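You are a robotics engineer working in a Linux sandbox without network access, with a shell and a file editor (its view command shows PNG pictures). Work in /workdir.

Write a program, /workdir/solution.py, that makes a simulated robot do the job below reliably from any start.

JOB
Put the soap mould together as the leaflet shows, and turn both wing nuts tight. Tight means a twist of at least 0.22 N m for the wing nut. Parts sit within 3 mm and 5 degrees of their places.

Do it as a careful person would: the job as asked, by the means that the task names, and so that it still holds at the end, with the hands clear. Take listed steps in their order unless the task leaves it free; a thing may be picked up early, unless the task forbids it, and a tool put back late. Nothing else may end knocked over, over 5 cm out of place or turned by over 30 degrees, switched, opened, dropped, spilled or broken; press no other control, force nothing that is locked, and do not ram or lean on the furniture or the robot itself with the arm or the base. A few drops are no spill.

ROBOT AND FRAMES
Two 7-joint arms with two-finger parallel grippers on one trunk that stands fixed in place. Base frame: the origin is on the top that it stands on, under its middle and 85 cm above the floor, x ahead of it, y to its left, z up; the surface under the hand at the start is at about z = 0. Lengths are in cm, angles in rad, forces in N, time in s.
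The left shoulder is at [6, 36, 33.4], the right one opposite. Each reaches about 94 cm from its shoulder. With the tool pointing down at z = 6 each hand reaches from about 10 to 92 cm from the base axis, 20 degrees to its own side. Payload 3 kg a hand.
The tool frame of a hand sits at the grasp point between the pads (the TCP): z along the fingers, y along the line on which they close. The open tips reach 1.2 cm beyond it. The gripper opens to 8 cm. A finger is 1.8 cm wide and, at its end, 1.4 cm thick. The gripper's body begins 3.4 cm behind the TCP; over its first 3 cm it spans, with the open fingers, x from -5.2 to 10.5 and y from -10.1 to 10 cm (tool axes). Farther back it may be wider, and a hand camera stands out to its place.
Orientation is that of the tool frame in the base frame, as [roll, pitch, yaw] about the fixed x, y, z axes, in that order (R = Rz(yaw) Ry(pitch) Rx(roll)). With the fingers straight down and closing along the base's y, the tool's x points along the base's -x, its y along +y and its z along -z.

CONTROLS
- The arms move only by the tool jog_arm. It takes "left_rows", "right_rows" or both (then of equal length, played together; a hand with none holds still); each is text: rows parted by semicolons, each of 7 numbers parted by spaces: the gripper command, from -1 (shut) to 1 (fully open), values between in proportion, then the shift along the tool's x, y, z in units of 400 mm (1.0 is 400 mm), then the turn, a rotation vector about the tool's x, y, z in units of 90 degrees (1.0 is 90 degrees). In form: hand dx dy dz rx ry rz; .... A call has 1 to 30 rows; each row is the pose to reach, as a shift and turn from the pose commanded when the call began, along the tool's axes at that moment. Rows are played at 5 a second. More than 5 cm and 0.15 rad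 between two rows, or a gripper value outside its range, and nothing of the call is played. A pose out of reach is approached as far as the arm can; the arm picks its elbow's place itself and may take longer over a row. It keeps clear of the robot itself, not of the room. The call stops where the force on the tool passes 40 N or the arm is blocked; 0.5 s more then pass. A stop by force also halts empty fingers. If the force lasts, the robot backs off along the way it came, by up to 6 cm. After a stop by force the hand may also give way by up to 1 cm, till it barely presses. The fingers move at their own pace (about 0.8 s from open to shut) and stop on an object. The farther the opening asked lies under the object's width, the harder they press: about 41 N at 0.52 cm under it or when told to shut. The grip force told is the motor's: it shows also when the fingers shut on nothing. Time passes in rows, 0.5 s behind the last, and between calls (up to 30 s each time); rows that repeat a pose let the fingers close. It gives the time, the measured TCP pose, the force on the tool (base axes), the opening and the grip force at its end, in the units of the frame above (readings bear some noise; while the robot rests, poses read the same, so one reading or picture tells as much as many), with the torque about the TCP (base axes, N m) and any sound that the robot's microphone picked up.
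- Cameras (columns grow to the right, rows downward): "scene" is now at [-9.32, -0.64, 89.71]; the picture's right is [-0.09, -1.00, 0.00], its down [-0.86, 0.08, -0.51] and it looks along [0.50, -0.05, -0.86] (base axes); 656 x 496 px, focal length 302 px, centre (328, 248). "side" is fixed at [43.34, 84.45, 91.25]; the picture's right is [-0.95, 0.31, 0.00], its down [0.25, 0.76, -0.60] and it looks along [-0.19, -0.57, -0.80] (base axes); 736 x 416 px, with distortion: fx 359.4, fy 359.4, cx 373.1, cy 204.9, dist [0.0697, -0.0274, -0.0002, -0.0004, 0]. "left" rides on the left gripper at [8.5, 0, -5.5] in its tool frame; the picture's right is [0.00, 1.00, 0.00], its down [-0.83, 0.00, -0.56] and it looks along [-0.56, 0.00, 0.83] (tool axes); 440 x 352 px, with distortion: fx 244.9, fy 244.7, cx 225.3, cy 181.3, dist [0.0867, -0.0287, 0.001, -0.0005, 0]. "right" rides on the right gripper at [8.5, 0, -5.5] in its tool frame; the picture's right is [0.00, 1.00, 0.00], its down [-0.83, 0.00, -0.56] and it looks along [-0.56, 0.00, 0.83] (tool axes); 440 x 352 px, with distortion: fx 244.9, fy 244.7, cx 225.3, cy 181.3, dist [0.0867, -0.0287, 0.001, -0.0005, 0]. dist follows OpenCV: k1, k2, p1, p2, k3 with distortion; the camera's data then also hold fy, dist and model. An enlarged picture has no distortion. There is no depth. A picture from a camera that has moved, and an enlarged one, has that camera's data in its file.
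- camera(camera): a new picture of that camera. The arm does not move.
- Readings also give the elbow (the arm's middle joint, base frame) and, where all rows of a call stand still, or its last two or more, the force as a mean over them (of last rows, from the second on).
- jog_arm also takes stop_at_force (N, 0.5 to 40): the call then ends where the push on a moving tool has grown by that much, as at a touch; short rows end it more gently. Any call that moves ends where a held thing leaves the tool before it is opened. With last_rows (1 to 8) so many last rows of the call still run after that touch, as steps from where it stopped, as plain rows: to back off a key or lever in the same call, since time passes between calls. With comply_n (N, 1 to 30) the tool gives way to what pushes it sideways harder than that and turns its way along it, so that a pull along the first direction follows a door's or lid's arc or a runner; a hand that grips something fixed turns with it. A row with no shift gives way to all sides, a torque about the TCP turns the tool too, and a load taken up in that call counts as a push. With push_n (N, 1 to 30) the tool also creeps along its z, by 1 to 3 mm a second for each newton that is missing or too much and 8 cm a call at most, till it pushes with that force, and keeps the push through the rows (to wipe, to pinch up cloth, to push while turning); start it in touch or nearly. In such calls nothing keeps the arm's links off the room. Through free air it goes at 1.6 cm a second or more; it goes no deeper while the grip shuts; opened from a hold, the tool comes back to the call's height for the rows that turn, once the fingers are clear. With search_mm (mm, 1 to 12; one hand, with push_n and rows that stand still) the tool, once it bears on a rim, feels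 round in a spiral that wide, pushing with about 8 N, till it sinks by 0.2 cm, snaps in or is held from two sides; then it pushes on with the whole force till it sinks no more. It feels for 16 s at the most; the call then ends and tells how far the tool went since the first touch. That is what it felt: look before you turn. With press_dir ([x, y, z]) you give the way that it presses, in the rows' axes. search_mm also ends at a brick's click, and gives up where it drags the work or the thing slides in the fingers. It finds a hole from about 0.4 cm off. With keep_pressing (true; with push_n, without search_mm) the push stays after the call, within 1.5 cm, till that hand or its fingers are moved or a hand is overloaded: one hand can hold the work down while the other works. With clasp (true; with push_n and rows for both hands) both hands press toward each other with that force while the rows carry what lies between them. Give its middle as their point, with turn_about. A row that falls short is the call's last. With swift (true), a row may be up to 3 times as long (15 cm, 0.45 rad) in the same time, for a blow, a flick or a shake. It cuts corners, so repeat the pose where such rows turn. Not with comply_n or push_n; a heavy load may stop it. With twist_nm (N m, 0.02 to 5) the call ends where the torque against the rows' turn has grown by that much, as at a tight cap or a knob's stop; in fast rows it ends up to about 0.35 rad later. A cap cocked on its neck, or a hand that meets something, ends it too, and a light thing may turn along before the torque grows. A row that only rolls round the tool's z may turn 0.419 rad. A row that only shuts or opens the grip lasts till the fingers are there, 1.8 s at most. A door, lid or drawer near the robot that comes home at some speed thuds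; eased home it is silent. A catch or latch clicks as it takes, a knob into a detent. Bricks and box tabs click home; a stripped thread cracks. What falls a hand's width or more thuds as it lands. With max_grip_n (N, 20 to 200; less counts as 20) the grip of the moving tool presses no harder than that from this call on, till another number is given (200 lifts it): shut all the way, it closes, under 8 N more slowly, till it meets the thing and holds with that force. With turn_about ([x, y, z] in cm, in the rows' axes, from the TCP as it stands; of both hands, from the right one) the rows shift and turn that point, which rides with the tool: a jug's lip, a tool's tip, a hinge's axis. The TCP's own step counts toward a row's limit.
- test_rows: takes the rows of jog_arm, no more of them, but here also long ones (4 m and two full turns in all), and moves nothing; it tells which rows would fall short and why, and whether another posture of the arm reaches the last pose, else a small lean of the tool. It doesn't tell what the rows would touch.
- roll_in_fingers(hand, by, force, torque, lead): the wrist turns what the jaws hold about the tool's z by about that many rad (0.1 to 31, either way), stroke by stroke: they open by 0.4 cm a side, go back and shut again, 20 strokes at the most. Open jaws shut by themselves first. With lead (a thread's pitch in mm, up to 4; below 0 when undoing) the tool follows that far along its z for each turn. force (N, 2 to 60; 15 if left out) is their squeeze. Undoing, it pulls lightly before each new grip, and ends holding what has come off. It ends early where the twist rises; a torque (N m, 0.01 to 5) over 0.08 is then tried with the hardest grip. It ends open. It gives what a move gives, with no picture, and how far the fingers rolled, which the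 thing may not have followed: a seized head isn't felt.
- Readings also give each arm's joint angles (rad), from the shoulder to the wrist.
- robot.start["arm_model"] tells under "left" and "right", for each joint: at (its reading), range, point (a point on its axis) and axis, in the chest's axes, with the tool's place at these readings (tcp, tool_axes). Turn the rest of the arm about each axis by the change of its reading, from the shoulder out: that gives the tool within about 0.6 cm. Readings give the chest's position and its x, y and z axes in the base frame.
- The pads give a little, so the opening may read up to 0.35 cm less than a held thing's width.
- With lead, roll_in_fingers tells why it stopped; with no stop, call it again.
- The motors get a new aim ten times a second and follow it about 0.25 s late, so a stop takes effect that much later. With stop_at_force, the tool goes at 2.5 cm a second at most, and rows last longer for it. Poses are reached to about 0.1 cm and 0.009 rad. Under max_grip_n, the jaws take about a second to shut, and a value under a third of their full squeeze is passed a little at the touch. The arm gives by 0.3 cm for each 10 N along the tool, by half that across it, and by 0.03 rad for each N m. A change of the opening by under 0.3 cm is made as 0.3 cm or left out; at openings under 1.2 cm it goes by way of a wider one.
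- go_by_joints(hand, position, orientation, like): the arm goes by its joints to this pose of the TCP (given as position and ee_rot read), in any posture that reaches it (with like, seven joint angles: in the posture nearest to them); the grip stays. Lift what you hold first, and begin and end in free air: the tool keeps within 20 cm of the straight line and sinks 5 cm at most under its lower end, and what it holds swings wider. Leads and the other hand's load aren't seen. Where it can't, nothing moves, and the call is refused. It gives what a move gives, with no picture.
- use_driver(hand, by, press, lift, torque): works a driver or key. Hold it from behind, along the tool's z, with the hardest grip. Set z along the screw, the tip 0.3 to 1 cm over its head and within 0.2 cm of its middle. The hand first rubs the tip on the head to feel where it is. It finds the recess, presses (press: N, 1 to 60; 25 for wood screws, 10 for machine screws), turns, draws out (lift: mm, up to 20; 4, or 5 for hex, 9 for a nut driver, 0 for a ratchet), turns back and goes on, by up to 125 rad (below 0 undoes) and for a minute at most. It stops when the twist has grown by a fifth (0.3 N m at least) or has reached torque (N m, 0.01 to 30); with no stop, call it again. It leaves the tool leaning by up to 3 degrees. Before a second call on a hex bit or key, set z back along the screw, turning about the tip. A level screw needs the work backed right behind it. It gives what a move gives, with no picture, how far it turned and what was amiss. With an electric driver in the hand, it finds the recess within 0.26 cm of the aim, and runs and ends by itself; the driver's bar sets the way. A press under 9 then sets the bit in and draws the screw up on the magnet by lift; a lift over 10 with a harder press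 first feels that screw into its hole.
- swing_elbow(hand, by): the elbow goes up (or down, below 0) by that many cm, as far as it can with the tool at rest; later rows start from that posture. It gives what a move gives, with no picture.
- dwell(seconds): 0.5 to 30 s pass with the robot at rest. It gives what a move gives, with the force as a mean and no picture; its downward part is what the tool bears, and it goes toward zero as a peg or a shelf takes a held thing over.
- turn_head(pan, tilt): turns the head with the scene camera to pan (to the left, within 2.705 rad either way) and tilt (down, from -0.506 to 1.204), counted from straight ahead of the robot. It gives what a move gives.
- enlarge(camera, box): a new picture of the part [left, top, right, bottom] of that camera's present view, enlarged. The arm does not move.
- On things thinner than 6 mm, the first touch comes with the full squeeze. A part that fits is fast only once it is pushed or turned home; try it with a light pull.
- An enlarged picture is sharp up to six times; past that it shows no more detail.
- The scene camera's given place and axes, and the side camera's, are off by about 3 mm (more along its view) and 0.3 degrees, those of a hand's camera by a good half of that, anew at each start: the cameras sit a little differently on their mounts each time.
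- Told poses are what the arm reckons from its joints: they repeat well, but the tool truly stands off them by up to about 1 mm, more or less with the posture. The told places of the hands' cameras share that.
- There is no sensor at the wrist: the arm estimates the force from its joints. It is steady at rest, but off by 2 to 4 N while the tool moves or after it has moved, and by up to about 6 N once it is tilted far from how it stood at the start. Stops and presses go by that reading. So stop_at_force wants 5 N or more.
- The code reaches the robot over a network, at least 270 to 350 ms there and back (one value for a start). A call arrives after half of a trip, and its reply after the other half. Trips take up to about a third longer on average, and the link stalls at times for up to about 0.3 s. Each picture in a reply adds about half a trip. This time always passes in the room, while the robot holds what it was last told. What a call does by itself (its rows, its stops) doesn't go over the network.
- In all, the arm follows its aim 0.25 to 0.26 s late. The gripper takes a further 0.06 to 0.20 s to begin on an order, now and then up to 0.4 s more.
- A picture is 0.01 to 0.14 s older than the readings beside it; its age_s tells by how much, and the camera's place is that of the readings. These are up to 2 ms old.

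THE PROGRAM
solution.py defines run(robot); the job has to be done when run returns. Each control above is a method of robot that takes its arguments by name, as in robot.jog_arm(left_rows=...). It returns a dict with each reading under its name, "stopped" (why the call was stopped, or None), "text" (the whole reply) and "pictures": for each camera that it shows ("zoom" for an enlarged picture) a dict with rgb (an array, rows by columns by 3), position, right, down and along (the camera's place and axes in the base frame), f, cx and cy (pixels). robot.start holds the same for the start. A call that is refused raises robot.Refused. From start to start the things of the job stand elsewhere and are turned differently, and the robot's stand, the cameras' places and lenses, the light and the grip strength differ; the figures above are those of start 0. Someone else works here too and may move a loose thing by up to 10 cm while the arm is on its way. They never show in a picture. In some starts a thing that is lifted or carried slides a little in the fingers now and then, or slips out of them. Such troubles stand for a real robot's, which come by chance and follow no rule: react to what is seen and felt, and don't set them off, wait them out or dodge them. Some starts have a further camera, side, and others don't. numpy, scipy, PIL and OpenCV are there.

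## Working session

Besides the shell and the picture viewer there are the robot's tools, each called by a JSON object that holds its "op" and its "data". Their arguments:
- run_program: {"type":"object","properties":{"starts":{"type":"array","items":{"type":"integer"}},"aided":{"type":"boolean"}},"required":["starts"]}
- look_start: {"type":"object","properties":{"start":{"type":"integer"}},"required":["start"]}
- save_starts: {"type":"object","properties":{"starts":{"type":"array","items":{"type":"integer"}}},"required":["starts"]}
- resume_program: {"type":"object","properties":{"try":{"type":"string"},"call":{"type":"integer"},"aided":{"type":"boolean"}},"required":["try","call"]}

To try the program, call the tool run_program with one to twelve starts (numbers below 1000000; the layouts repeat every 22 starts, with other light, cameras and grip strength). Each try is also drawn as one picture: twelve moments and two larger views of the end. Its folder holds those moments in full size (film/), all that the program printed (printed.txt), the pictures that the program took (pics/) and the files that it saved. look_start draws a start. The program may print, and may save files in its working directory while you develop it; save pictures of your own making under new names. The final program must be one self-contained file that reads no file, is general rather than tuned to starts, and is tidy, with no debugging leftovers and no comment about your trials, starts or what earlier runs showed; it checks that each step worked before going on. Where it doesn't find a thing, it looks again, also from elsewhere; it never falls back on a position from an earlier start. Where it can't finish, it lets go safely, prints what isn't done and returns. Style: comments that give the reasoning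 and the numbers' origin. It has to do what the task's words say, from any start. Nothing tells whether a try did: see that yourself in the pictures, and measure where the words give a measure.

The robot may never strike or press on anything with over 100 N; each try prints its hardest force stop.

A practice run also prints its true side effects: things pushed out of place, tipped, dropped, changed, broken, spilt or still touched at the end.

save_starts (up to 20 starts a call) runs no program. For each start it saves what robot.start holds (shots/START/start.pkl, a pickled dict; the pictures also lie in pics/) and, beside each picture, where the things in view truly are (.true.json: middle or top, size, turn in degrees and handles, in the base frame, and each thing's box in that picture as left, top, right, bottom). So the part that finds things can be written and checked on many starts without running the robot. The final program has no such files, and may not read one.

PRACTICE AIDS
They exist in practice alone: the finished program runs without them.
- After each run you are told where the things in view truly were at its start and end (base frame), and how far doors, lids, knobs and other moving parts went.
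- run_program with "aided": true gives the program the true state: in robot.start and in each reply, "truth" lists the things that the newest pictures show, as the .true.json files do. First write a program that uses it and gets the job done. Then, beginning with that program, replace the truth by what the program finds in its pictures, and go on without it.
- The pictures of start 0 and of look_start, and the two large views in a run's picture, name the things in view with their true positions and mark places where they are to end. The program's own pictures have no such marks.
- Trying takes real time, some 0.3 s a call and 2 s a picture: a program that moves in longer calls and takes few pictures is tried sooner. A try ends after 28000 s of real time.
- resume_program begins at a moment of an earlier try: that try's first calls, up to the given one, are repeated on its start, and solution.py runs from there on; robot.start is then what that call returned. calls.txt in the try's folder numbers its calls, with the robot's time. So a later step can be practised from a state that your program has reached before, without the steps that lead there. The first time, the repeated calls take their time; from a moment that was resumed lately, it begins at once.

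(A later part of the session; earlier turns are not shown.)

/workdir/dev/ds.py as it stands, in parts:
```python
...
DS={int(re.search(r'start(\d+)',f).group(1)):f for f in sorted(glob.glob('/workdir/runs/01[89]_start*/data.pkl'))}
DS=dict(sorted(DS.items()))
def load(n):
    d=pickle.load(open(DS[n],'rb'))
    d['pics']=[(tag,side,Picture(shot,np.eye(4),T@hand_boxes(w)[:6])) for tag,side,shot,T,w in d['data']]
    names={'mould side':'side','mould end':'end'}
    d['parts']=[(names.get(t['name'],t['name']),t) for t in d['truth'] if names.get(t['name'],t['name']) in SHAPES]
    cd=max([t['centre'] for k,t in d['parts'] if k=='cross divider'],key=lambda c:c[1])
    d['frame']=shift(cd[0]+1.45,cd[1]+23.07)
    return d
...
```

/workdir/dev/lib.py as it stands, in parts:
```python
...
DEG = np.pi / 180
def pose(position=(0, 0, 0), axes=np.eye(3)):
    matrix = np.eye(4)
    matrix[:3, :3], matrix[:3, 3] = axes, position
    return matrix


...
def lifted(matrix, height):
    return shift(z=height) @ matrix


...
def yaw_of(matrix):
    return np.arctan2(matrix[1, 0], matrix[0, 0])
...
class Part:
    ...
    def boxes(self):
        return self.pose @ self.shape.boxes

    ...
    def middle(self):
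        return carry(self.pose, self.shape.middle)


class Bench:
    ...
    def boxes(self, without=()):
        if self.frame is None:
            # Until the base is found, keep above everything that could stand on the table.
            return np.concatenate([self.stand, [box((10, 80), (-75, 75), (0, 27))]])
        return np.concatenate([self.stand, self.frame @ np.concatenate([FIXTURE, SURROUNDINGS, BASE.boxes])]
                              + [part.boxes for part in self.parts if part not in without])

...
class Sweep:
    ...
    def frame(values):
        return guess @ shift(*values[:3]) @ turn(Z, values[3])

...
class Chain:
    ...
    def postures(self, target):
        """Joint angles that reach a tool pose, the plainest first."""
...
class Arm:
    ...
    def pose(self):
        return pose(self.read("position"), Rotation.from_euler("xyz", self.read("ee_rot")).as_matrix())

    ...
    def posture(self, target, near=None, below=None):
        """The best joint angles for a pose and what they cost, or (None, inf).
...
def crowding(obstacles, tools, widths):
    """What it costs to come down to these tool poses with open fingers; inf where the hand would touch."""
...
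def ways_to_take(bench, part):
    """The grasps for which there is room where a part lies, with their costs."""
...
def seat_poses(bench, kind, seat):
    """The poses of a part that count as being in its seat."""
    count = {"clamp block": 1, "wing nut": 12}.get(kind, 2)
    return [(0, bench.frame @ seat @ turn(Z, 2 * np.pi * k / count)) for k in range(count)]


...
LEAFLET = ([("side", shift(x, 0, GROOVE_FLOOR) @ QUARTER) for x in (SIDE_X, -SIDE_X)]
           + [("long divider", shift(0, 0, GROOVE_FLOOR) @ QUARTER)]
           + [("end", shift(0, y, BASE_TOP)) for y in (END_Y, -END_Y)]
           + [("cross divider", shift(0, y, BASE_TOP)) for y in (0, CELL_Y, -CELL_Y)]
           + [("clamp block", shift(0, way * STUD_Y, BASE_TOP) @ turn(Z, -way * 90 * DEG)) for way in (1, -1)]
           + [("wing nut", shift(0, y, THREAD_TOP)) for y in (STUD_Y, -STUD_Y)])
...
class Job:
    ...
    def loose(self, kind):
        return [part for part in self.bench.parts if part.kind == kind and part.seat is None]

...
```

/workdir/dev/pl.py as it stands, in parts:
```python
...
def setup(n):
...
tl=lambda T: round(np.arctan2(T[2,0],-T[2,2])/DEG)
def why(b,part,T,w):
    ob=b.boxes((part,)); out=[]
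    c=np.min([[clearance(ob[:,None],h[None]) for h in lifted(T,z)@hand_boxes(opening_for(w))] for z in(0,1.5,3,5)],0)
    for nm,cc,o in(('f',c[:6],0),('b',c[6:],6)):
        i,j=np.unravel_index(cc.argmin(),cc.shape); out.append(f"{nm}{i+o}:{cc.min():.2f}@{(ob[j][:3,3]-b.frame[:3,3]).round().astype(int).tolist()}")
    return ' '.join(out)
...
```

```bash
cd /workdir && cat dev/tp.py dev/ds.py dev/pl.py dev/p1.py dev/show.py dev/ed.py dev/py; ls runs | tail -20
```

```text
from ds import *
def tape(run):
    d=pickle.load(open(glob.glob(f'/workdir/runs/{run}*/tape.pkl')[0],'rb'))
    for name,k,r in d['tape'][1:]:
        if isinstance(r,dict):
            for p in (r.get('pictures') or {}).values(): p['rgb']=cv2.imdecode(p['rgb'],1)
    return d
class Refused(Exception): pass
class End(BaseException): pass
class Replay:
    Refused=Refused
    def __init__(s,d): s.t=d['tape']; s.start=s.t[0][2]; s.i=0
    def __getattr__(s,name):
        def call(**k):
            s.i+=1
            if s.i>=len(s.t) or s.t[s.i][0]!=name: raise End(f'{s.i} {name} {k}')
            r=s.t[s.i][2]
            if isinstance(r,str): raise Refused(r)
            return r
        return call
def job_at(run,call):
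    """a Job with the state saved at that call and the readings of then"""
    d=tape(run); job=Job(Replay(d)); s=pickle.loads(d['states'][call]); n=d['resume'][0] if d['resume'] else 0
    for i,(name,k,r) in enumerate(d['tape'][1:]):
        if n>=call: break
        if isinstance(r,dict):
            n+=1; job.left.robot.i=i+1
            if name not in('enlarge','camera','test_rows'): job.left.readings.update(r)
    job.bench.frame=s['frame']
    for q in s['parts']:
        p=Part(q['kind'],q['pose']); p.__dict__.update(q); job.bench.parts.append(p)
    for a in job.arms: a.__dict__.update(s['arms'][a.side])
    return job
import os,lib
def fits(run):
    """[(call,name,args,kwargs,result,truth)] with today's classes"""
    d=pickle.load(open(glob.glob(f'/workdir/runs/{run}*/tape.pkl')[0],'rb')); cache={}
    def back(x):
        if isinstance(x,dict):
            if 'PIC' in x:
                p=Picture.__new__(Picture); p.__dict__.update(x['v']); p.fingers=[(CUBE,f) for f in p.fingers]
                if x['PIC'] not in cache: cache[x['PIC']]=cv2.imdecode(d['pics'][x['PIC']],1).astype(np.float32)
                p.rgb=cache[x['PIC']]; return p
            if 'SHAPE' in x: n=x['SHAPE']; return assembly(n) if isinstance(n,tuple) else SHAPES.get(n) or getattr(lib,n)
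            if 'BENCH' in x:
                b=Bench(); b.frame,b.stand,ps=x['BENCH']
                for q in ps: p=Part(q['kind'],q['pose']); p.__dict__.update(q); b.parts.append(p)
                return b
        return [back(y) for y in x] if isinstance(x,list) else x
    class F:
        def __init__(s,f): s.n,s.name,s.f,s.truth=f[0],f[1],f,f[5]
        a=property(lambda s: back(s.f[2])); k=property(lambda s:{n:back(v) for n,v in s.f[3].items()}); r=property(lambda s: back(s.f[4]))
    return [F(f) for f in d['fits']]
def overlay(p,items,k=1.5):
    k=k if p.size[0]<500 else k/2
    im=cv2.resize(bgr(p),None,fx=k,fy=k,interpolation=cv2.INTER_CUBIC)
    for j,(shape,where,h) in enumerate(items):
        pts,ac=p.edges_of(shape,where,h); s=edge_support(shape,where,p,h)
        for (u,v),g in zip((p.project(carry(where,pts))+.5)*k-.5,s):
            cv2.circle(im,(int(round(u*16)),int(round(v*16))),14,[(0,255,0),(255,255,0)][j%2] if g>.2 else (0,0,255),-1,cv2.LINE_AA,4)
    return im
import sys,pickle,glob,re,time
sys.path.insert(0,'/workdir/dev')
from lib import *
from u import vs,hs
np.set_printoptions(suppress=True,precision=2,linewidth=170)
DS={int(re.search(r'start(\d+)',f).group(1)):f for f in sorted(glob.glob('/workdir/runs/01[89]_start*/data.pkl'))}
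DS=dict(sorted(DS.items()))
def load(n):
    d=pickle.load(open(DS[n],'rb'))
    d['pics']=[(tag,side,Picture(shot,np.eye(4),T@hand_boxes(w)[:6])) for tag,side,shot,T,w in d['data']]
    names={'mould side':'side','mould end':'end'}
    d['parts']=[(names.get(t['name'],t['name']),t) for t in d['truth'] if names.get(t['name'],t['name']) in SHAPES]
    cd=max([t['centre'] for k,t in d['parts'] if k=='cross divider'],key=lambda c:c[1])
    d['frame']=shift(cd[0]+1.45,cd[1]+23.07)
    return d
def bgr(p): return np.clip(p.rgb[:,:,::-1],0,255).astype(np.uint8).copy()
def grid(ims,n,out='/tmp/a.png'): cv2.imwrite(out,vs([hs(ims[k:k+n]) for k in range(0,len(ims),n)]))
def draw(p,items,hiders=(),k=2,crop=None):
    im=cv2.resize(bgr(p),None,fx=k,fy=k,interpolation=cv2.INTER_CUBIC)
    for shape,where in items:
        h=[x for x in hiders if x[1] is not where]
        pts,ac=p.edges_of(shape,where,h); s=edge_support(shape,where,p,h)
        for (u,v),g in zip((p.project(carry(where,pts))+.5)*k-.5,s):
            cv2.circle(im,(int(round(u*16)),int(round(v*16))),14,(0,255,0) if g>.2 else (0,0,255),-1,cv2.LINE_AA,4)
    return im
def guess_of(kind,t):
    return pose(t['centre'])@turn(Z,t['yaw']*DEG)@pose(-SHAPES[kind].middle)
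DSLOTS=[('side',-3.45,17.8),('long divider',-3.45,21.7),('side',-3.45,25.6),('end',-1.45,-16.9),('end',-1.45,-20.2),('cross divider',-1.45,-23.1),('cross divider',-1.45,-25.8),('cross divider',-1.45,-28.5)]
def cal(n):
    d=load(n); g=find_base(d['pics'][0][2])[0]; d['F']={}
    for side in('right','left'):
        ps=[p for t,s,p in d['pics'] if s==side and t in('over','base')]
        f,m=fit_base(g,ps,[]); d['F'][side]=f; d['mount']=m
        for t,s,p in d['pics']:
            if s==side: p.camera=p.told@m; p.wood=wood_hue(ps[0],f)
    d['frame']=d['F']['left']
    return d
def ds_mosaic(d):
    """stitch the dataset's tiles over the upscaled overview"""
    shots=[x[2] for x in d['data'] if x[0] in('over','tile') and x[1]=='left']
    o=shots[0]; H,W=o['rgb'].shape[:2]; can=np.zeros((2*H,2*W,3),np.uint8)
    for t in shots:
        k=2*o['f']/t['f']; M=np.array([[k,0,2*o['cx']-.5-k*(t['cx']-.5)],[0,k,2*o['cy']-.5-k*(t['cy']-.5)]])
        cv2.warpAffine(np.ascontiguousarray(t['rgb']),M,(2*W,2*H),can,cv2.INTER_LINEAR,cv2.BORDER_TRANSPARENT)
    p0=d['pics'][0][2]
    p=Picture(dict(o,rgb=can,f=2*o['f'],cx=2*o['cx'],cy=2*o['cy']),np.eye(4),[f for _,f in p0.fingers],p0.wood); p.camera=p0.camera
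    return p
def bench_of(d):
    b=Bench(); b.frame=F=d['frame']
    b.parts=[Part(k,F@shift(x,y,1.2)) for k,x,y in DSLOTS if any(kk==k and np.linalg.norm(np.array(t['centre'][:2])-F[:2,3]-(x,y))<1 for kk,t in d['parts'])]
    return b
def sub(f,a,b):
    f=glob.glob(f'/workdir/dev/src/{f}*')[0]; s=open(f).read(); assert s.count(a)==1,(f,s.count(a),a); open(f,'w').write(s.replace(a,b))
from ds import *
import mock0,os
def setup(n):
    f=f'/workdir/dev/cache_{n}.pkl'
    if not os.path.exists(f):
        d=cal(n); job=Job(mock0.Mock(n)); b=job.bench; b.frame=d['frame']; b.parts=bench_of(d).parts
        groups={}
        for t,s,p in d['pics']:
            if t[0]=='part': groups.setdefault((t[1],tuple(t[2])),[]).append(p)
        for (kind,m),ps in groups.items():
            w,q=recognise(kind,ps,np.array(m),b); w[2,3]+=(b.floor(carry(w,SHAPES[kind].corners))-carry(w,SHAPES[kind].corners)[:,2]).max(); b.parts.append(Part(kind,w))
        for k,t in d['parts']:
            if k=='clamp block' and not any(np.linalg.norm(p.middle-t['centre'])<1.5 for p in b.parts): b.parts.append(Part(k,guess_of(k,t)))
        pickle.dump((b.frame,[(p.kind,p.pose) for p in b.parts]),open(f,'wb'))
    job=Job(mock0.Mock(n)); job.bench.frame,ps=pickle.load(open(f,'rb')); job.bench.parts=[Part(*p) for p in ps]
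    return job,job.bench
tl=lambda T: round(np.arctan2(T[2,0],-T[2,2])/DEG)
def why(b,part,T,w):
    ob=b.boxes((part,)); out=[]
    c=np.min([[clearance(ob[:,None],h[None]) for h in lifted(T,z)@hand_boxes(opening_for(w))] for z in(0,1.5,3,5)],0)
    for nm,cc,o in(('f',c[:6],0),('b',c[6:],6)):
        i,j=np.unravel_index(cc.argmin(),cc.shape); out.append(f"{nm}{i+o}:{cc.min():.2f}@{(ob[j][:3,3]-b.frame[:3,3]).round().astype(int).tolist()}")
    return ' '.join(out)
def show(p):
    if p is None: return 'NONE'
    t=p.part.pose@p.grasp.tool; u=p.target@p.grasp.tool
    return f"{p.arm.side[0]} c{p.cost:.1f} s{p.grasp.tool[0,3]:.1f} w{p.grasp.width} tilt {tl(t)}->{tl(u)} up{p.target[2,2]:.2f} at {p.target[:2,3].round()}"
from pl import *
for n in map(int,sys.argv[1:]):
    job,b=setup(n)
    print('==',n)
    for kind,seat in LEAFLET:
      for _ in range(3):
        t0=time.time()
        plans=[plan_move(job.arms,p,seat_poses(b,kind,seat)) for p in job.loose(kind)]
        direct=any(plans)
        if not direct and SHAPES[kind].size<10: plans=[plan_move(job.arms,p,set_down_poses(b,p)) for p in job.loose(kind)]
        p=min(filter(None,plans),key=lambda p:p.cost,default=None)
        if len(sys.argv)<4 or not direct or p.cost>4.5: print('  ',kind,'' if direct else 'VIA',show(p),round(time.time()-t0,1))
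        if p is None: break
        p.part.pose=p.target if direct or p.target[2,2]<.8 else pose(p.target[:3,3])@turn(Z,yaw_of(p.target))
        if direct: p.part.seat=seat; break
from tp import *
calls=list(map(int,sys.argv[2:])); ims={}
for f in fits(sys.argv[1]):
    if f.n in calls:
        a,r=f.a,f.r
        if f.name=='fit_pose': ps,items=a[2],[(a[0],r[0],a[4] if len(a)>4 else f.k.get('hiders',()))]
        elif f.name=='verify': ps,items=a[2],[(SHAPES[a[0]],r[0],a[3])]
        elif f.name=='recognise': ps,items=a[1],[(SHAPES[a[0]],r[0],a[3].hiders())]
        else: ps,items=[a[1]],[(SHAPES[a[0]],w,()) for w,s in r[:3]]
        for i,p in enumerate(ps): ims.setdefault((f.n,i),(p,[]))[1].extend(items)
K=float(os.environ.get('K',1.5))
grid([overlay(p,items,K) for p,items in ims.values()],int(os.environ.get('N',2)))
import glob
def sub(f,a,b):
    f=glob.glob(f'/workdir/dev/src/{f}*')[0]; s=open(f).read(); assert s.count(a)==1,(f,s.count(a),a); open(f,'w').write(s.replace(a,b))
def cut(f,a,b,new):
    """replace from the start of a up to the start of b (None: end of file)"""
    f=glob.glob(f'/workdir/dev/src/{f}*')[0]; s=open(f).read(); assert s.count(a)==1,(f,s.count(a),a); i=s.index(a); j=len(s) if b is None else s.index(b,i); open(f,'w').write(s[:i]+new+s[j:])
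#!/bin/bash
cat /workdir/dev/src/*.py > /workdir/dev/lib.py
PYTHONPATH=/workdir/dev:$PYTHONPATH python "$@"
019_start18
019_start2
019_start3
019_start5
019_start6
019_start7
019_start9
020_start0
020_start3
021_start0
021_start3
022_start0
023_start0
024_start0
025_start0
025_start1
025_start2
026_start0
026_start1
026_start2
```

View /workdir/start0/pics/000_scene.png

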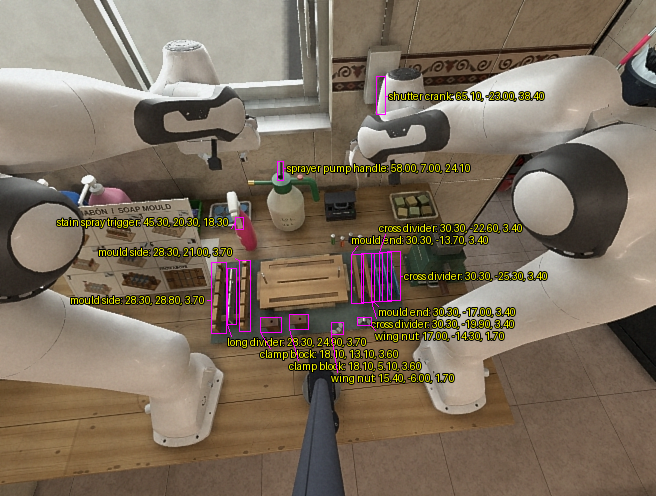

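```bash
cd /workdir && cat dev/mock0.py | head -70; cat > /tmp/t.py <<'E'
from pl import *
job,b=setup(2)
print(b.frame[:3,3]); 
for a in job.arms: print(a.side,a.chain.shoulder,a.chain.low,a.chain.high)
E
dev/py /tmp/t.py; time dev/py dev/p1.py 0 1 2 3 5 6 7 9 12 13 15 16 18 2>&1 | cut -c1-110
```

```text
import sys,pickle,json,glob,runpy,numpy as np,os
sys.path.insert(0,'/workdir/dev')
from lib import *
class Refused(Exception): pass
class Mock:
    Refused=Refused
    def __init__(s,n):
        s.start=pickle.load(open(f'/workdir/shots/{n}/start.pkl','rb')); s.rd={k:v for k,v in s.start.items() if k!='pictures'}
        s.ch={k:Chain(s.start,k) for k in('left','right')}
        tr={}
        for f in glob.glob(f'/workdir/shots/{n}/**/*.true.json',recursive=True):
            d=json.load(open(f)); d=d if isinstance(d,list) else d.get('things',d)
            for t in d:
                if 'centre' in t: tr[(t['name'],tuple(t['centre']))]=t
        s.truth=list(tr.values())
        cd=max([t['centre'] for t in s.truth if t['name']=='cross divider'],key=lambda c:c[1])
        if not any(t['name']=='mould base' for t in s.truth): s.truth.append(dict(name='mould base',centre=[cd[0]+1.45,cd[1]+23.1,5.3]))
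        s.calls=0; s.start['truth']=s.truth
    def T(s,k): return pose(s.rd[k+'_position'],Rotation.from_euler('xyz',s.rd[k+'_ee_rot']).as_matrix())
    def put(s,k,T,q):
        s.rd[k+'_position']=T[:3,3].tolist(); s.rd[k+'_ee_rot']=Rotation.from_matrix(T[:3,:3]).as_euler('xyz').tolist(); s.rd[k+'_joint angles']=list(q); s.calls+=1
    def jog_arm(s,left_rows=None,right_rows=None,**o):
        for k,r in(('left',left_rows),('right',right_rows)):
            if r:
                T0=s.T(k); q=np.array(s.rd[k+'_joint angles'])
                for row in r.split(';'):
                    v=np.array(row.split(),float); T=T0@from_step(v[1:]*np.repeat([40,np.pi/2],3)); q=s.ch[k].solve(T,q)[0][0]
                s.put(k,T,q); s.rd[k+'_gripper_width']=(v[0]+1)*4
        return dict(s.rd,stopped=None)
    def go_by_joints(s,hand,position,orientation,like):
        print('go',hand,np.round(position,1),np.round(like,2))
        s.put(hand,pose(position,Rotation.from_euler('xyz',orientation).as_matrix()),like); return dict(s.rd,stopped=None)
    def camera(s,camera): return dict(truth=list(s.truth))
    def enlarge(s,camera,box):
        print('  zoom',box); return dict(pictures=dict(zoom=s.start['pictures'][camera]))
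if __name__=='__main__':
    os.chdir('/tmp')
    for n in sys.argv[1:]: runpy.run_path('/workdir/solution.py')['run'](Mock(int(n)))
[36.73  8.17 -0.04]
right [  6.   -36.01  33.4 ] [-2.86 -1.73 -2.86  0.1  -2.86 -0.58 -3.65] [2.86 1.73 2.86 3.04 2.86 3.12 2.08]
left [ 6.02 35.99 33.4 ] [-2.86 -1.73 -2.86  0.1  -2.86 -0.58 -3.65] [2.86 1.73 2.86 3.04 2.86 3.12 2.08]
== 0
   cross divider  l c5.8 s-7.5 w0.4 tilt 0->0 up1.00 at [32.  8.] 0.3
   cross divider  l c5.4 s-7.5 w0.4 tilt 0->0 up1.00 at [32. -1.] 0.2
   wing nut VIA l c11.7 s0.0 w4.1 tilt 0->0 up0.00 at [ 20. -15.] 3.7
   wing nut VIA l c11.6 s0.0 w4.1 tilt 0->0 up0.00 at [ 20. -15.] 4.4
   wing nut VIA l c11.6 s0.0 w4.1 tilt 0->0 up0.00 at [ 20. -15.] 4.0
   wing nut VIA l c11.6 s0.0 w4.1 tilt 0->0 up0.00 at [ 20. -15.] 4.2
   wing nut VIA l c11.6 s0.0 w4.1 tilt 0->0 up0.00 at [ 20. -15.] 4.2
   wing nut VIA l c11.6 s0.0 w4.1 tilt 0->0 up0.00 at [ 20. -15.] 4.3
== 1
   cross divider  l c4.6 s-7.5 w0.4 tilt 0->0 up1.00 at [37.  3.] 0.3
   cross divider  l c4.7 s-7.5 w0.4 tilt 0->0 up1.00 at [37. -6.] 0.1
   wing nut  l c6.9 s0.0 w4.1 tilt -28->60 up1.00 at [37. 10.] 0.7
   wing nut VIA NONE 0.1
== 2
   cross divider VIA NONE 0.4
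   cross divider  l c4.6 s-7.5 w0.4 tilt 0->0 up1.00 at [37.  4.] 0.4
   clamp block VIA l c5.7 s0.7 w4.9 tilt 40->40 up1.00 at [16.  2.] 2.6
   wing nut VIA l c11.4 s0.0 w4.1 tilt -19->50 up0.94 at [17.  5.] 1.4
   wing nut VIA NONE 0.1
== 3
   cross divider  l c5.1 s-7.5 w0.4 tilt 0->0 up1.00 at [37.  7.] 0.3
   cross divider  l c4.6 s-7.5 w0.4 tilt 0->0 up1.00 at [37. -1.] 0.1
   clamp block VIA l c11.0 s0.5 w2.6 tilt 30->30 up0.00 at [20. -6.] 3.0
   clamp block VIA l c11.0 s0.5 w2.6 tilt 30->30 up0.00 at [20. -6.] 2.5
   clamp block VIA l c11.0 s0.5 w2.6 tilt 30->30 up0.00 at [20. -6.] 2.7
   wing nut VIA l c9.8 s0.0 w4.1 tilt -20->50 up0.94 at [ 24. -17.] 3.6
   wing nut VIA l c11.2 s0.0 w4.1 tilt -2->0 up0.00 at [ 24. -17.] 1.2
   wing nut  l c5.1 s0.0 w4.1 tilt -10->80 up1.00 at [37. -8.] 0.5
== 5
   cross divider  l c4.6 s-7.5 w0.4 tilt 0->0 up1.00 at [37.  3.] 0.3
   cross divider  l c4.8 s-7.5 w0.4 tilt 0->0 up1.00 at [37. -6.] 0.1
   wing nut VIA NONE 0.2
   wing nut VIA NONE 0.2
== 6
   cross divider VIA NONE 0.3
   cross divider  l c4.6 s-7.5 w0.4 tilt 0->0 up1.00 at [37.  4.] 0.3
   clamp block VIA NONE 0.0
   wing nut VIA NONE 0.2
   wing nut VIA NONE 0.2
== 7
   cross divider  l c4.6 s-7.5 w0.4 tilt 0->0 up1.00 at [37.  2.] 0.3
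   cross divider  l c4.7 s-7.5 w0.4 tilt 0->0 up1.00 at [37. -6.] 0.1
   clamp block VIA l c11.2 s0.0 w3.6 tilt -1->0 up0.00 at [ 16. -16.] 0.4
   clamp block VIA l c11.0 s0.0 w3.6 tilt 0->0 up0.00 at [ 16. -16.] 0.7
   clamp block VIA l c11.0 s0.0 w3.6 tilt 0->0 up0.00 at [ 16. -16.] 0.7
   wing nut VIA NONE 0.1
== 9
   cross divider  l c4.6 s-7.5 w0.4 tilt 0->0 up1.00 at [37.  3.] 0.3
   cross divider  l c4.7 s-7.5 w0.4 tilt 0->0 up1.00 at [37. -6.] 0.1
   wing nut VIA l c13.9 s0.0 w4.1 tilt -12->-10 up0.00 at [ 25. -22.] 1.0
   wing nut VIA l c11.6 s0.0 w4.1 tilt 0->0 up0.00 at [ 25. -23.] 1.2
   wing nut VIA l c11.6 s0.0 w4.1 tilt 0->0 up0.00 at [ 25. -23.] 1.5
   wing nut VIA l c10.3 s0.0 w4.1 tilt -20->50 up0.94 at [ 24. -22.] 1.8
== 12
   cross divider  l c5.4 s-7.5 w0.4 tilt 0->0 up1.00 at [32.  3.] 0.2
   cross divider VIA NONE 0.1
   wing nut VIA l c14.0 s0.0 w4.1 tilt -8->-10 up0.00 at [ 19. -21.] 4.6
   wing nut VIA l c12.3 s0.0 w4.1 tilt 0->0 up0.00 at [ 19. -21.] 3.8
   wing nut VIA l c12.3 s0.0 w4.1 tilt 0->0 up0.00 at [ 19. -21.] 3.7
   wing nut VIA l c12.3 s0.0 w4.1 tilt 0->0 up0.00 at [ 19. -21.] 4.0
   wing nut VIA l c12.3 s0.0 w4.1 tilt 0->0 up0.00 at [ 19. -21.] 4.0
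   wing nut VIA l c12.3 s0.0 w4.1 tilt 0->0 up0.00 at [ 19. -21.] 4.1
== 13
   cross divider  l c5.0 s-7.5 w0.4 tilt 0->0 up1.00 at [ 37. -11.] 0.1
   wing nut VIA NONE 0.8
   wing nut VIA NONE 0.7
== 15
   cross divider  l c5.7 s-7.5 w0.4 tilt 0->0 up1.00 at [32.  7.] 0.3
   cross divider  l c5.4 s-7.5 w0.4 tilt 0->0 up1.00 at [32. -1.] 0.1
   wing nut VIA NONE 0.2
   wing nut VIA NONE 0.2
== 16
   cross divider VIA NONE 0.3
   cross divider  l c4.9 s-7.5 w0.4 tilt 0->0 up1.00 at [31. -1.] 0.3
   wing nut VIA NONE 0.1
   wing nut VIA NONE 0.1
== 18
   end VIA NONE 0.0
   cross divider  l c5.1 s-7.5 w0.4 tilt 0->0 up1.00 at [37.  8.] 0.3
   cross divider  l c4.6 s-7.5 w0.4 tilt 0->0 up1.00 at [37. -1.] 0.1
real	2m6.406s
user	1m59.440s
sys	0m4.966s
```

```bash
cd /workdir && cat > /tmp/t.py <<'E'
from pl import *
for n in DS:
    job,b=setup(n)
    print('==',n,b.frame[:2,3].round(1))
    for p in b.parts:
        if p.kind=='wing nut' or (p.kind=='clamp block' and p.pose[2,2]<.9) :
            print('  ',p.kind,'abs',p.middle.round(1),'rel',(p.middle-b.frame[:3,3])[:2].round(1),'X',p.pose[:3,0],'Z',p.pose[:3,2])
E
dev/py /tmp/t.py; python - <<'E'
import json,glob
for n in range(22):
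    tr={}
    for f in glob.glob(f'/workdir/shots/{n}/**/*.true.json',recursive=True):
        d=json.load(open(f)); d=d if isinstance(d,list) else d.get('things',d)
        for t in d:
            if 'centre' in t and t['name']=='wing nut': tr[tuple(t['centre'])]=t
    print(n,[(t['centre'],t['size']) for t in tr.values()])
E
```

```text
== 0 [31.7  3.3]
   wing nut abs [15.4 -5.9  1.7] rel [-16.3  -9.2] X [-0.63  0.78  0.  ] Z [ 0.78  0.63 -0.01]
   wing nut abs [ 16.9 -14.2   1.7] rel [-14.8 -17.5] X [-0.22 -0.97  0.01] Z [-0.97  0.22  0.  ]
== 1 [36.6 -1.7]
   wing nut abs [ 42.7 -17.9   1.7] rel [  6.1 -16.1] X [ 0.92 -0.4  -0.02] Z [-0.4  -0.92  0.04]
   wing nut abs [ 24.7 -16.6   1.7] rel [-11.9 -14.8] X [1.   0.05 0.03] Z [ 0.05 -1.    0.03]
== 2 [36.7  8.2]
   wing nut abs [24.6 -4.   1.7] rel [-12.1 -12.1] X [-0.95 -0.31  0.  ] Z [-0.31  0.95 -0.03]
   wing nut abs [ 20.7 -14.3   1.7] rel [-16.  -22.5] X [ 0.65 -0.76  0.01] Z [-0.76 -0.65  0.02]
== 3 [36.8  3.2]
   clamp block abs [16.1 -9.9  2.5] rel [-20.7 -13.2] X [-0. -0.  1.] Z [-1.    0.06 -0.  ]
   wing nut abs [ 22.8 -25.7   1.7] rel [-14.  -28.9] X [ 0.9  -0.44  0.02] Z [-0.44 -0.9   0.03]
   wing nut abs [ 21.6 -14.8   1.7] rel [-15.2 -18. ] X [0.92 0.39 0.02] Z [ 0.4  -0.92 -0.01]
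== 5 [36.9 -1.5]
   wing nut abs [ 19.  -25.3   0.9] rel [-17.9 -23.8] X [-0.95  0.16 -0.27] Z [0.15 0.99 0.06]
   wing nut abs [23.9 -9.9  1.7] rel [-13.   -8.4] X [ 0.99 -0.12  0.  ] Z [-0.12 -0.99  0.03]
== 6 [36.9  8.4]
   clamp block abs [ 16.  -14.4   1.3] rel [-20.9 -22.9] X [-0.6  -0.8   0.01] Z [-0.8  0.6  0. ]
   wing nut abs [ 18.7 -10.4   0.9] rel [-18.2 -18.8] X [0.9  0.34 0.27] Z [ 0.33 -0.94  0.06]
   wing nut abs [25.1  0.5  1.7] rel [-11.8  -7.9] X [-0.97 -0.24  0.  ] Z [-0.24  0.97 -0.02]
== 7 [36.7 -1.8]
   clamp block abs [ 16.4 -24.9   1.3] rel [-20.4 -23. ] X [ 0.17 -0.98  0.  ] Z [-0.98 -0.17  0.01]
   wing nut abs [23.  -8.   1.9] rel [-13.7  -6.2] X [-0.    1.   -0.01] Z [0.01 0.01 1.  ]
   wing nut abs [ 24.1 -17.4   1.8] rel [-12.6 -15.6] X [-0.73 -0.68  0.  ] Z [-0.68  0.73  0.07]
== 9 [36.9 -1.7]
   wing nut abs [ 19.3 -14.4   1. ] rel [-17.6 -12.6] X [0.11 0.99 0.02] Z [ 0.98 -0.11  0.16]
   wing nut abs [ 21.5 -29.5   1.7] rel [-15.4 -27.8] X [ 0.5  -0.87  0.01] Z [-0.87 -0.5   0.03]
== 12 [31.8 -1.7]
   wing nut abs [ 21.  -12.7   1.7] rel [-10.9 -10.9] X [ 0.33 -0.94  0.01] Z [-0.94 -0.33  0.03]
   wing nut abs [ 15.2 -13.4   1.7] rel [-16.6 -11.7] X [-0.93  0.38 -0.01] Z [0.38 0.92 0.03]
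== 13 [37.  -6.8]
   wing nut abs [ 22.  -19.9   1.7] rel [-15.  -13.2] X [-0.93 -0.38 -0.02] Z [-0.38  0.93 -0.03]
   wing nut abs [ 25.1 -33.5   1.7] rel [-11.9 -26.8] X [-0.11  0.99  0.01] Z [ 0.99  0.11 -0.01]
== 15 [31.8  3. ]
   wing nut abs [ 18.3 -24.2   1.7] rel [-13.5 -27.2] X [ 0.74  0.68 -0.01] Z [ 0.68 -0.74  0.03]
   wing nut abs [ 14.2 -19.3   0.8] rel [-17.6 -22.3] X [0.59 0.74 0.31] Z [ 0.78 -0.63  0.04]
== 16 [31.4  3.3]
   wing nut abs [14.2 -7.5  1. ] rel [-17.2 -10.8] X [ 0.12  0.99 -0.01] Z [ 0.98 -0.12  0.17]
== 18 [36.8  3.4]
   wing nut abs [23.3 -3.1  1.9] rel [-13.5  -6.5] X [ 0.01 -1.    0.  ] Z [-0.01  0.    1.  ]
   wing nut abs [ 23.  -10.3   1.9] rel [-13.7 -13.7] X [ 0.01 -1.    0.01] Z [-0.01  0.01  1.  ]
0 [([15.4, -6.0, 1.7], [4.2, 1.6, 2.1]), ([17.0, -14.3, 1.7], [4.2, 1.6, 2.1])]
1 [([42.8, -17.9, 1.7], [4.2, 1.6, 2.1]), ([24.8, -16.6, 1.7], [4.2, 1.6, 2.1])]
2 [([24.7, -3.9, 1.7], [4.2, 1.6, 2.1]), ([20.8, -14.3, 1.7], [4.2, 1.6, 2.1])]
3 [([22.6, -25.7, 1.7], [4.2, 1.6, 2.1]), ([21.5, -14.7, 1.7], [4.2, 1.6, 2.1])]
4 [([16.2, -15.3, 1.7], [4.2, 1.6, 2.1]), ([17.6, -7.1, 1.7], [4.2, 1.6, 2.1])]
5 [([19.0, -25.4, 0.8], [4.2, 1.6, 2.1]), ([23.9, -10.0, 1.7], [4.2, 1.6, 2.1])]
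6 [([18.9, -10.4, 0.8], [4.2, 1.6, 2.1]), ([24.9, 0.6, 1.7], [4.2, 1.6, 2.1])]
7 [([23.1, -8.0, 2.0], [4.2, 1.6, 2.1]), ([24.2, -17.2, 1.7], [4.2, 1.6, 2.1])]
8 [([23.1, -3.0, 2.0], [4.2, 1.6, 2.1]), ([22.0, -25.0, 1.7], [4.2, 1.6, 2.1])]
9 [([19.3, -14.3, 1.0], [4.2, 1.6, 2.1]), ([21.5, -29.5, 1.7], [4.2, 1.6, 2.1])]
10 [([23.1, -8.0, 2.0], [4.2, 1.6, 2.1]), ([20.4, -15.2, 1.7], [4.2, 1.6, 2.1])]
11 [([23.5, -11.1, 1.7], [4.2, 1.6, 2.1]), ([21.9, -17.2, 1.7], [4.2, 1.6, 2.1])]
12 [([20.9, -12.6, 1.7], [4.2, 1.6, 2.1]), ([15.2, -13.4, 1.7], [4.2, 1.6, 2.1])]
13 [([22.1, -19.9, 1.7], [4.2, 1.6, 2.1]), ([25.0, -33.7, 1.7], [4.2, 1.6, 2.1])]
14 [([18.7, -18.7, 0.8], [4.2, 1.6, 2.1]), ([24.1, -22.8, 1.7], [4.2, 1.6, 2.1])]
15 [([18.3, -24.1, 1.7], [4.2, 1.6, 2.1]), ([14.3, -19.0, 0.8], [4.2, 1.6, 2.1])]
16 [([14.5, -7.6, 1.0], [4.2, 1.6, 2.1]), ([18.9, -27.0, 1.7], [4.2, 1.6, 2.1])]
17 [([19.1, -7.7, 0.8], [4.2, 1.6, 2.1]), ([19.2, -21.5, 1.0], [4.2, 1.6, 2.1])]
18 [([23.1, -3.0, 2.0], [4.2, 1.6, 2.1]), ([23.1, -10.2, 2.0], [4.2, 1.6, 2.1])]
19 [([19.9, -26.4, 1.7], [4.2, 1.6, 2.1]), ([20.9, -17.9, 1.7], [4.2, 1.6, 2.1])]
20 [([14.0, -16.4, 1.0], [4.2, 1.6, 2.1]), ([18.1, -5.2, 2.0], [4.2, 1.6, 2.1])]
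21 [([16.6, -9.1, 1.7], [4.2, 1.6, 2.1]), ([18.9, -18.1, 1.7], [4.2, 1.6, 2.1])]
```

```bash
cd /workdir && cat >> dev/pl.py <<'E'
def advance(job,upto):
    """seat the first `upto` steps without planning"""
    b=job.bench
    for kind,seat in LEAFLET[:upto]:
        p=max(job.loose(kind),key=lambda p:p.middle[1]); p.pose,p.seat=b.frame@seat,seat
def diag(job,part,targets,n=30):
    b=job.bench; ways=ways_to_take(b,part); print(' ways',len(ways)); out=[]
    for c,g in sorted(ways,key=lambda w:w[0])[:n]:
        T=part.pose@g.tool
        rs=[(len(a.chain.postures(T)),round(float(a.posture(lifted(T,6),None,T)[1]),1)) for a in (job.left,job.right)]
        s=f"  c{c:.1f} at{g.tool[:3,3]} w{g.width} tilt{tl(T)} yaw{yaw_of(T)/DEG:.0f} LR{rs}"
        for e,t in targets[:4]:
            U=t@g.tool; cr=crowding(b.boxes((part,)),[U],[g.width])[0]
            s+=' | '+(why(b,part,U,g.width) if cr==np.inf else f"{U[:2,3].round()} "+str([(len(a.chain.postures(U)),round(float(a.posture(lifted(U,8),None,U)[1]),1)) for a in (job.left,job.right)]))
        print(s)
E
cat > /tmp/t.py <<'E'
from pl import *
for n,k in((2,6),(12,7)):
    job,b=setup(n); advance(job,k); kind,seat=LEAFLET[k]
    for p in job.loose(kind)[:2]:
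        print(n,p.middle); diag(job,p,seat_poses(b,kind,seat),10)
job,b=setup(2); advance(job,8); kind,seat=LEAFLET[8]
for p in job.loose(kind)[:2]:
    print(p.middle); diag(job,p,seat_poses(b,kind,seat),10)
E
dev/py /tmp/t.py | cut -c1-200
```

```text
2 [ 35.34 -17.63   3.36]
 ways 8
  c2.7 at[-7.55  0.    4.05] w0.4 tilt0 yaw0 LR[(5, 0.0), (0, inf)] | [29. 12.] [(2, inf), (5, 0.0)] | [44. 12.] [(5, inf), (5, 0.1)]
  c2.7 at[-7.55  0.    4.05] w0.4 tilt0 yaw-180 LR[(5, 0.0), (0, inf)] | [29. 12.] [(2, inf), (5, 0.0)] | f2:0.15@[6, 0, 5] b8:-0.40@[29, 10, 13]
  c2.8 at[-7.55  0.    4.35] w0.4 tilt0 yaw0 LR[(5, 0.0), (0, inf)] | [29. 12.] [(4, inf), (5, 0.0)] | [44. 12.] [(5, inf), (5, 0.1)]
  c2.8 at[-7.55  0.    4.35] w0.4 tilt0 yaw-180 LR[(5, 0.0), (0, inf)] | [29. 12.] [(4, inf), (5, 0.0)] | f3:0.25@[6, 0, 5] b8:-0.40@[29, 10, 13]
  c3.1 at[-7.55  0.    4.35] w0.4 tilt-15 yaw-180 LR[(4, 1.1), (1, inf)] | f3:-0.03@[-6, 0, 5] b6:3.26@[0, 9, 5] | f3:-0.03@[6, 0, 5] b8:-1.72@[29, 10, 13]
  c3.1 at[-7.55  0.    4.35] w0.4 tilt15 yaw0 LR[(5, 0.1), (4, inf)] | f0:-0.03@[-6, 0, 5] b7:3.15@[-14, 8, 6] | f0:-0.03@[6, 0, 5] b6:-1.55@[16, 18, 12]
  c3.3 at[-7.55  0.    4.05] w0.4 tilt15 yaw0 LR[(5, 0.1), (4, inf)] | f0:-0.03@[-6, 0, 5] b7:2.85@[-14, 8, 6] | f0:-0.03@[6, 0, 5] b6:-1.55@[16, 18, 12]
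  c3.3 at[-7.55  0.    4.05] w0.4 tilt-15 yaw-180 LR[(4, 1.2), (1, inf)] | f3:-0.03@[-6, 0, 5] b6:2.97@[0, 9, 5] | f3:-0.03@[6, 0, 5] b8:-1.72@[29, 10, 13]
2 [ 35.34 -20.33   3.36]
 ways 8
  c3.7 at[-7.55  0.    4.05] w0.4 tilt0 yaw-180 LR[(5, 0.1), (0, inf)] | [29. 12.] [(2, inf), (5, 0.0)] | f2:0.15@[6, 0, 5] b8:-0.40@[29, 10, 13]
  c3.7 at[-7.55  0.    4.05] w0.4 tilt0 yaw0 LR[(5, 0.1), (0, inf)] | [29. 12.] [(2, inf), (5, 0.0)] | [44. 12.] [(5, inf), (5, 0.1)]
  c4.0 at[-7.55  0.    4.35] w0.4 tilt0 yaw-180 LR[(5, 0.1), (0, inf)] | [29. 12.] [(4, inf), (5, 0.0)] | f3:0.25@[6, 0, 5] b8:-0.40@[29, 10, 13]
  c4.0 at[-7.55  0.    4.35] w0.4 tilt0 yaw0 LR[(5, 0.1), (0, inf)] | [29. 12.] [(4, inf), (5, 0.0)] | [44. 12.] [(5, inf), (5, 0.1)]
  c4.4 at[-7.55  0.    4.05] w0.4 tilt-15 yaw-180 LR[(4, 1.0), (1, 2.5)] | f3:-0.03@[-6, 0, 5] b6:2.97@[0, 9, 5] | f3:-0.03@[6, 0, 5] b8:-1.72@[29, 10, 13]
  c4.4 at[-7.55  0.    4.05] w0.4 tilt15 yaw0 LR[(5, 0.1), (4, inf)] | f0:-0.03@[-6, 0, 5] b7:2.85@[-14, 8, 6] | f0:-0.03@[6, 0, 5] b6:-1.55@[16, 18, 12]
  c4.5 at[-7.55  0.    4.35] w0.4 tilt-15 yaw-180 LR[(4, 1.0), (1, 2.5)] | f3:-0.03@[-6, 0, 5] b6:3.26@[0, 9, 5] | f3:-0.03@[6, 0, 5] b8:-1.72@[29, 10, 13]
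  c4.5 at[-7.55  0.    4.35] w0.4 tilt15 yaw0 LR[(5, 0.1), (4, inf)] | f0:-0.03@[-6, 0, 5] b7:3.15@[-14, 8, 6] | f0:-0.03@[6, 0, 5] b6:-1.55@[16, 18, 12]
12 [ 30.43 -30.24   3.4 ]
 ways 2
  c3.0 at[-7.55  0.    4.05] w0.4 tilt0 yaw0 LR[(5, inf), (0, inf)] | [24. -6.] [(5, 0.4), (5, 1.5)] | [39. -6.] [(5, 0.1), (5, 0.4)]
  c3.3 at[-7.55  0.    4.35] w0.4 tilt0 yaw0 LR[(5, inf), (0, inf)] | [24. -6.] [(5, 0.4), (5, 1.5)] | [39. -6.] [(5, 0.1), (5, 0.4)]
[ 23.8  -21.38   3.61]
 ways 18
  c0.3 at[0.65 0.   4.9 ] w4.9 tilt0 yaw129 LR[(5, 0.1), (0, inf)] | f3:-0.70@[0, 0, 5] b6:1.30@[0, 11, 6]
  c0.4 at[0.65 0.   4.9 ] w4.9 tilt-10 yaw129 LR[(5, 0.1), (0, inf)] | f3:-0.74@[0, 0, 5] b6:1.28@[0, 11, 6]
  c0.5 at[0.65 0.   5.3 ] w4.9 tilt0 yaw129 LR[(5, 0.1), (0, inf)] | f3:-0.30@[0, 0, 5] b6:1.70@[0, 11, 6]
  c0.5 at[0.65 0.   4.9 ] w4.9 tilt10 yaw129 LR[(5, 0.1), (0, inf)] | f3:-0.74@[0, 0, 5] b6:1.28@[0, 11, 6]
  c0.6 at[0.65 0.   4.9 ] w4.9 tilt-20 yaw129 LR[(5, 0.2), (1, inf)] | f3:-0.80@[0, 0, 5] b6:1.32@[0, 11, 6]
  c0.6 at[ 0.65 -0.07  5.29] w4.9 tilt-10 yaw129 LR[(5, 0.1), (0, inf)] | f3:-0.34@[0, 0, 5] b6:1.68@[0, 11, 6]
  c0.6 at[0.65 0.   4.9 ] w4.9 tilt20 yaw-51 LR[(4, 0.2), (0, inf)] | f0:-0.80@[0, 0, 5] b6:1.32@[0, 11, 6]
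  c0.7 at[0.65 0.07 5.29] w4.9 tilt10 yaw129 LR[(5, 0.1), (0, inf)] | f3:-0.34@[0, 0, 5] b6:1.68@[0, 11, 6]
  c0.7 at[0.65 0.   4.9 ] w4.9 tilt30 yaw-51 LR[(7, 0.3), (0, inf)] | f0:-0.82@[0, 0, 5] b7:1.21@[0, 9, 5]
  c0.7 at[0.65 0.   4.9 ] w4.9 tilt-30 yaw129 LR[(8, 0.8), (0, inf)] | f3:-0.82@[0, 0, 5] b8:0.80@[-14, 11, 4]
[23.1 18.1  3.6]
 ways 58
  c0.0 at[0.  0.  4.5] w2.6 tilt0 yaw90 LR[(0, inf), (3, 0.2)] | [37. 20.] [(5, 1.6), (2, 0.5)]
  c0.0 at[0.  0.  4.5] w2.6 tilt0 yaw-90 LR[(0, inf), (5, 0.1)] | [37. 20.] [(2, inf), (5, 0.0)]
  c0.1 at[0.  0.  4.5] w2.6 tilt-10 yaw90 LR[(0, inf), (3, 0.1)] | [37. 20.] [(5, 1.6), (2, 0.5)]
  c0.1 at[0.  0.  4.5] w2.6 tilt10 yaw-90 LR[(0, inf), (5, 0.1)] | [37. 20.] [(5, 1.6), (5, 0.0)]
  c0.3 at[0.  0.  4.5] w2.6 tilt-20 yaw90 LR[(0, inf), (4, 0.4)] | [37. 20.] [(7, 1.2), (3, inf)]
  c0.3 at[0.  0.  4.5] w2.6 tilt20 yaw-90 LR[(0, inf), (6, 0.4)] | [37. 20.] [(7, 1.2), (5, 0.0)]
  c0.3 at[0.65 0.   4.9 ] w4.9 tilt0 yaw0 LR[(0, inf), (5, 0.1)] | f0:-0.70@[0, 0, 5] b8:-0.00@[16, 18, 12]
  c0.3 at[0.65 0.   4.9 ] w4.9 tilt0 yaw-180 LR[(0, inf), (5, 0.1)] | f3:-0.70@[0, 0, 5] b6:1.30@[0, 11, 6]
  c0.4 at[0.  0.  5.1] w2.6 tilt0 yaw90 LR[(0, inf), (3, 0.2)] | [37. 20.] [(5, 1.6), (2, 0.5)]
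  c0.4 at[0.  0.  5.1] w2.6 tilt0 yaw-90 LR[(0, inf), (5, 0.1)] | [37. 20.] [(1, inf), (5, 0.0)]
```

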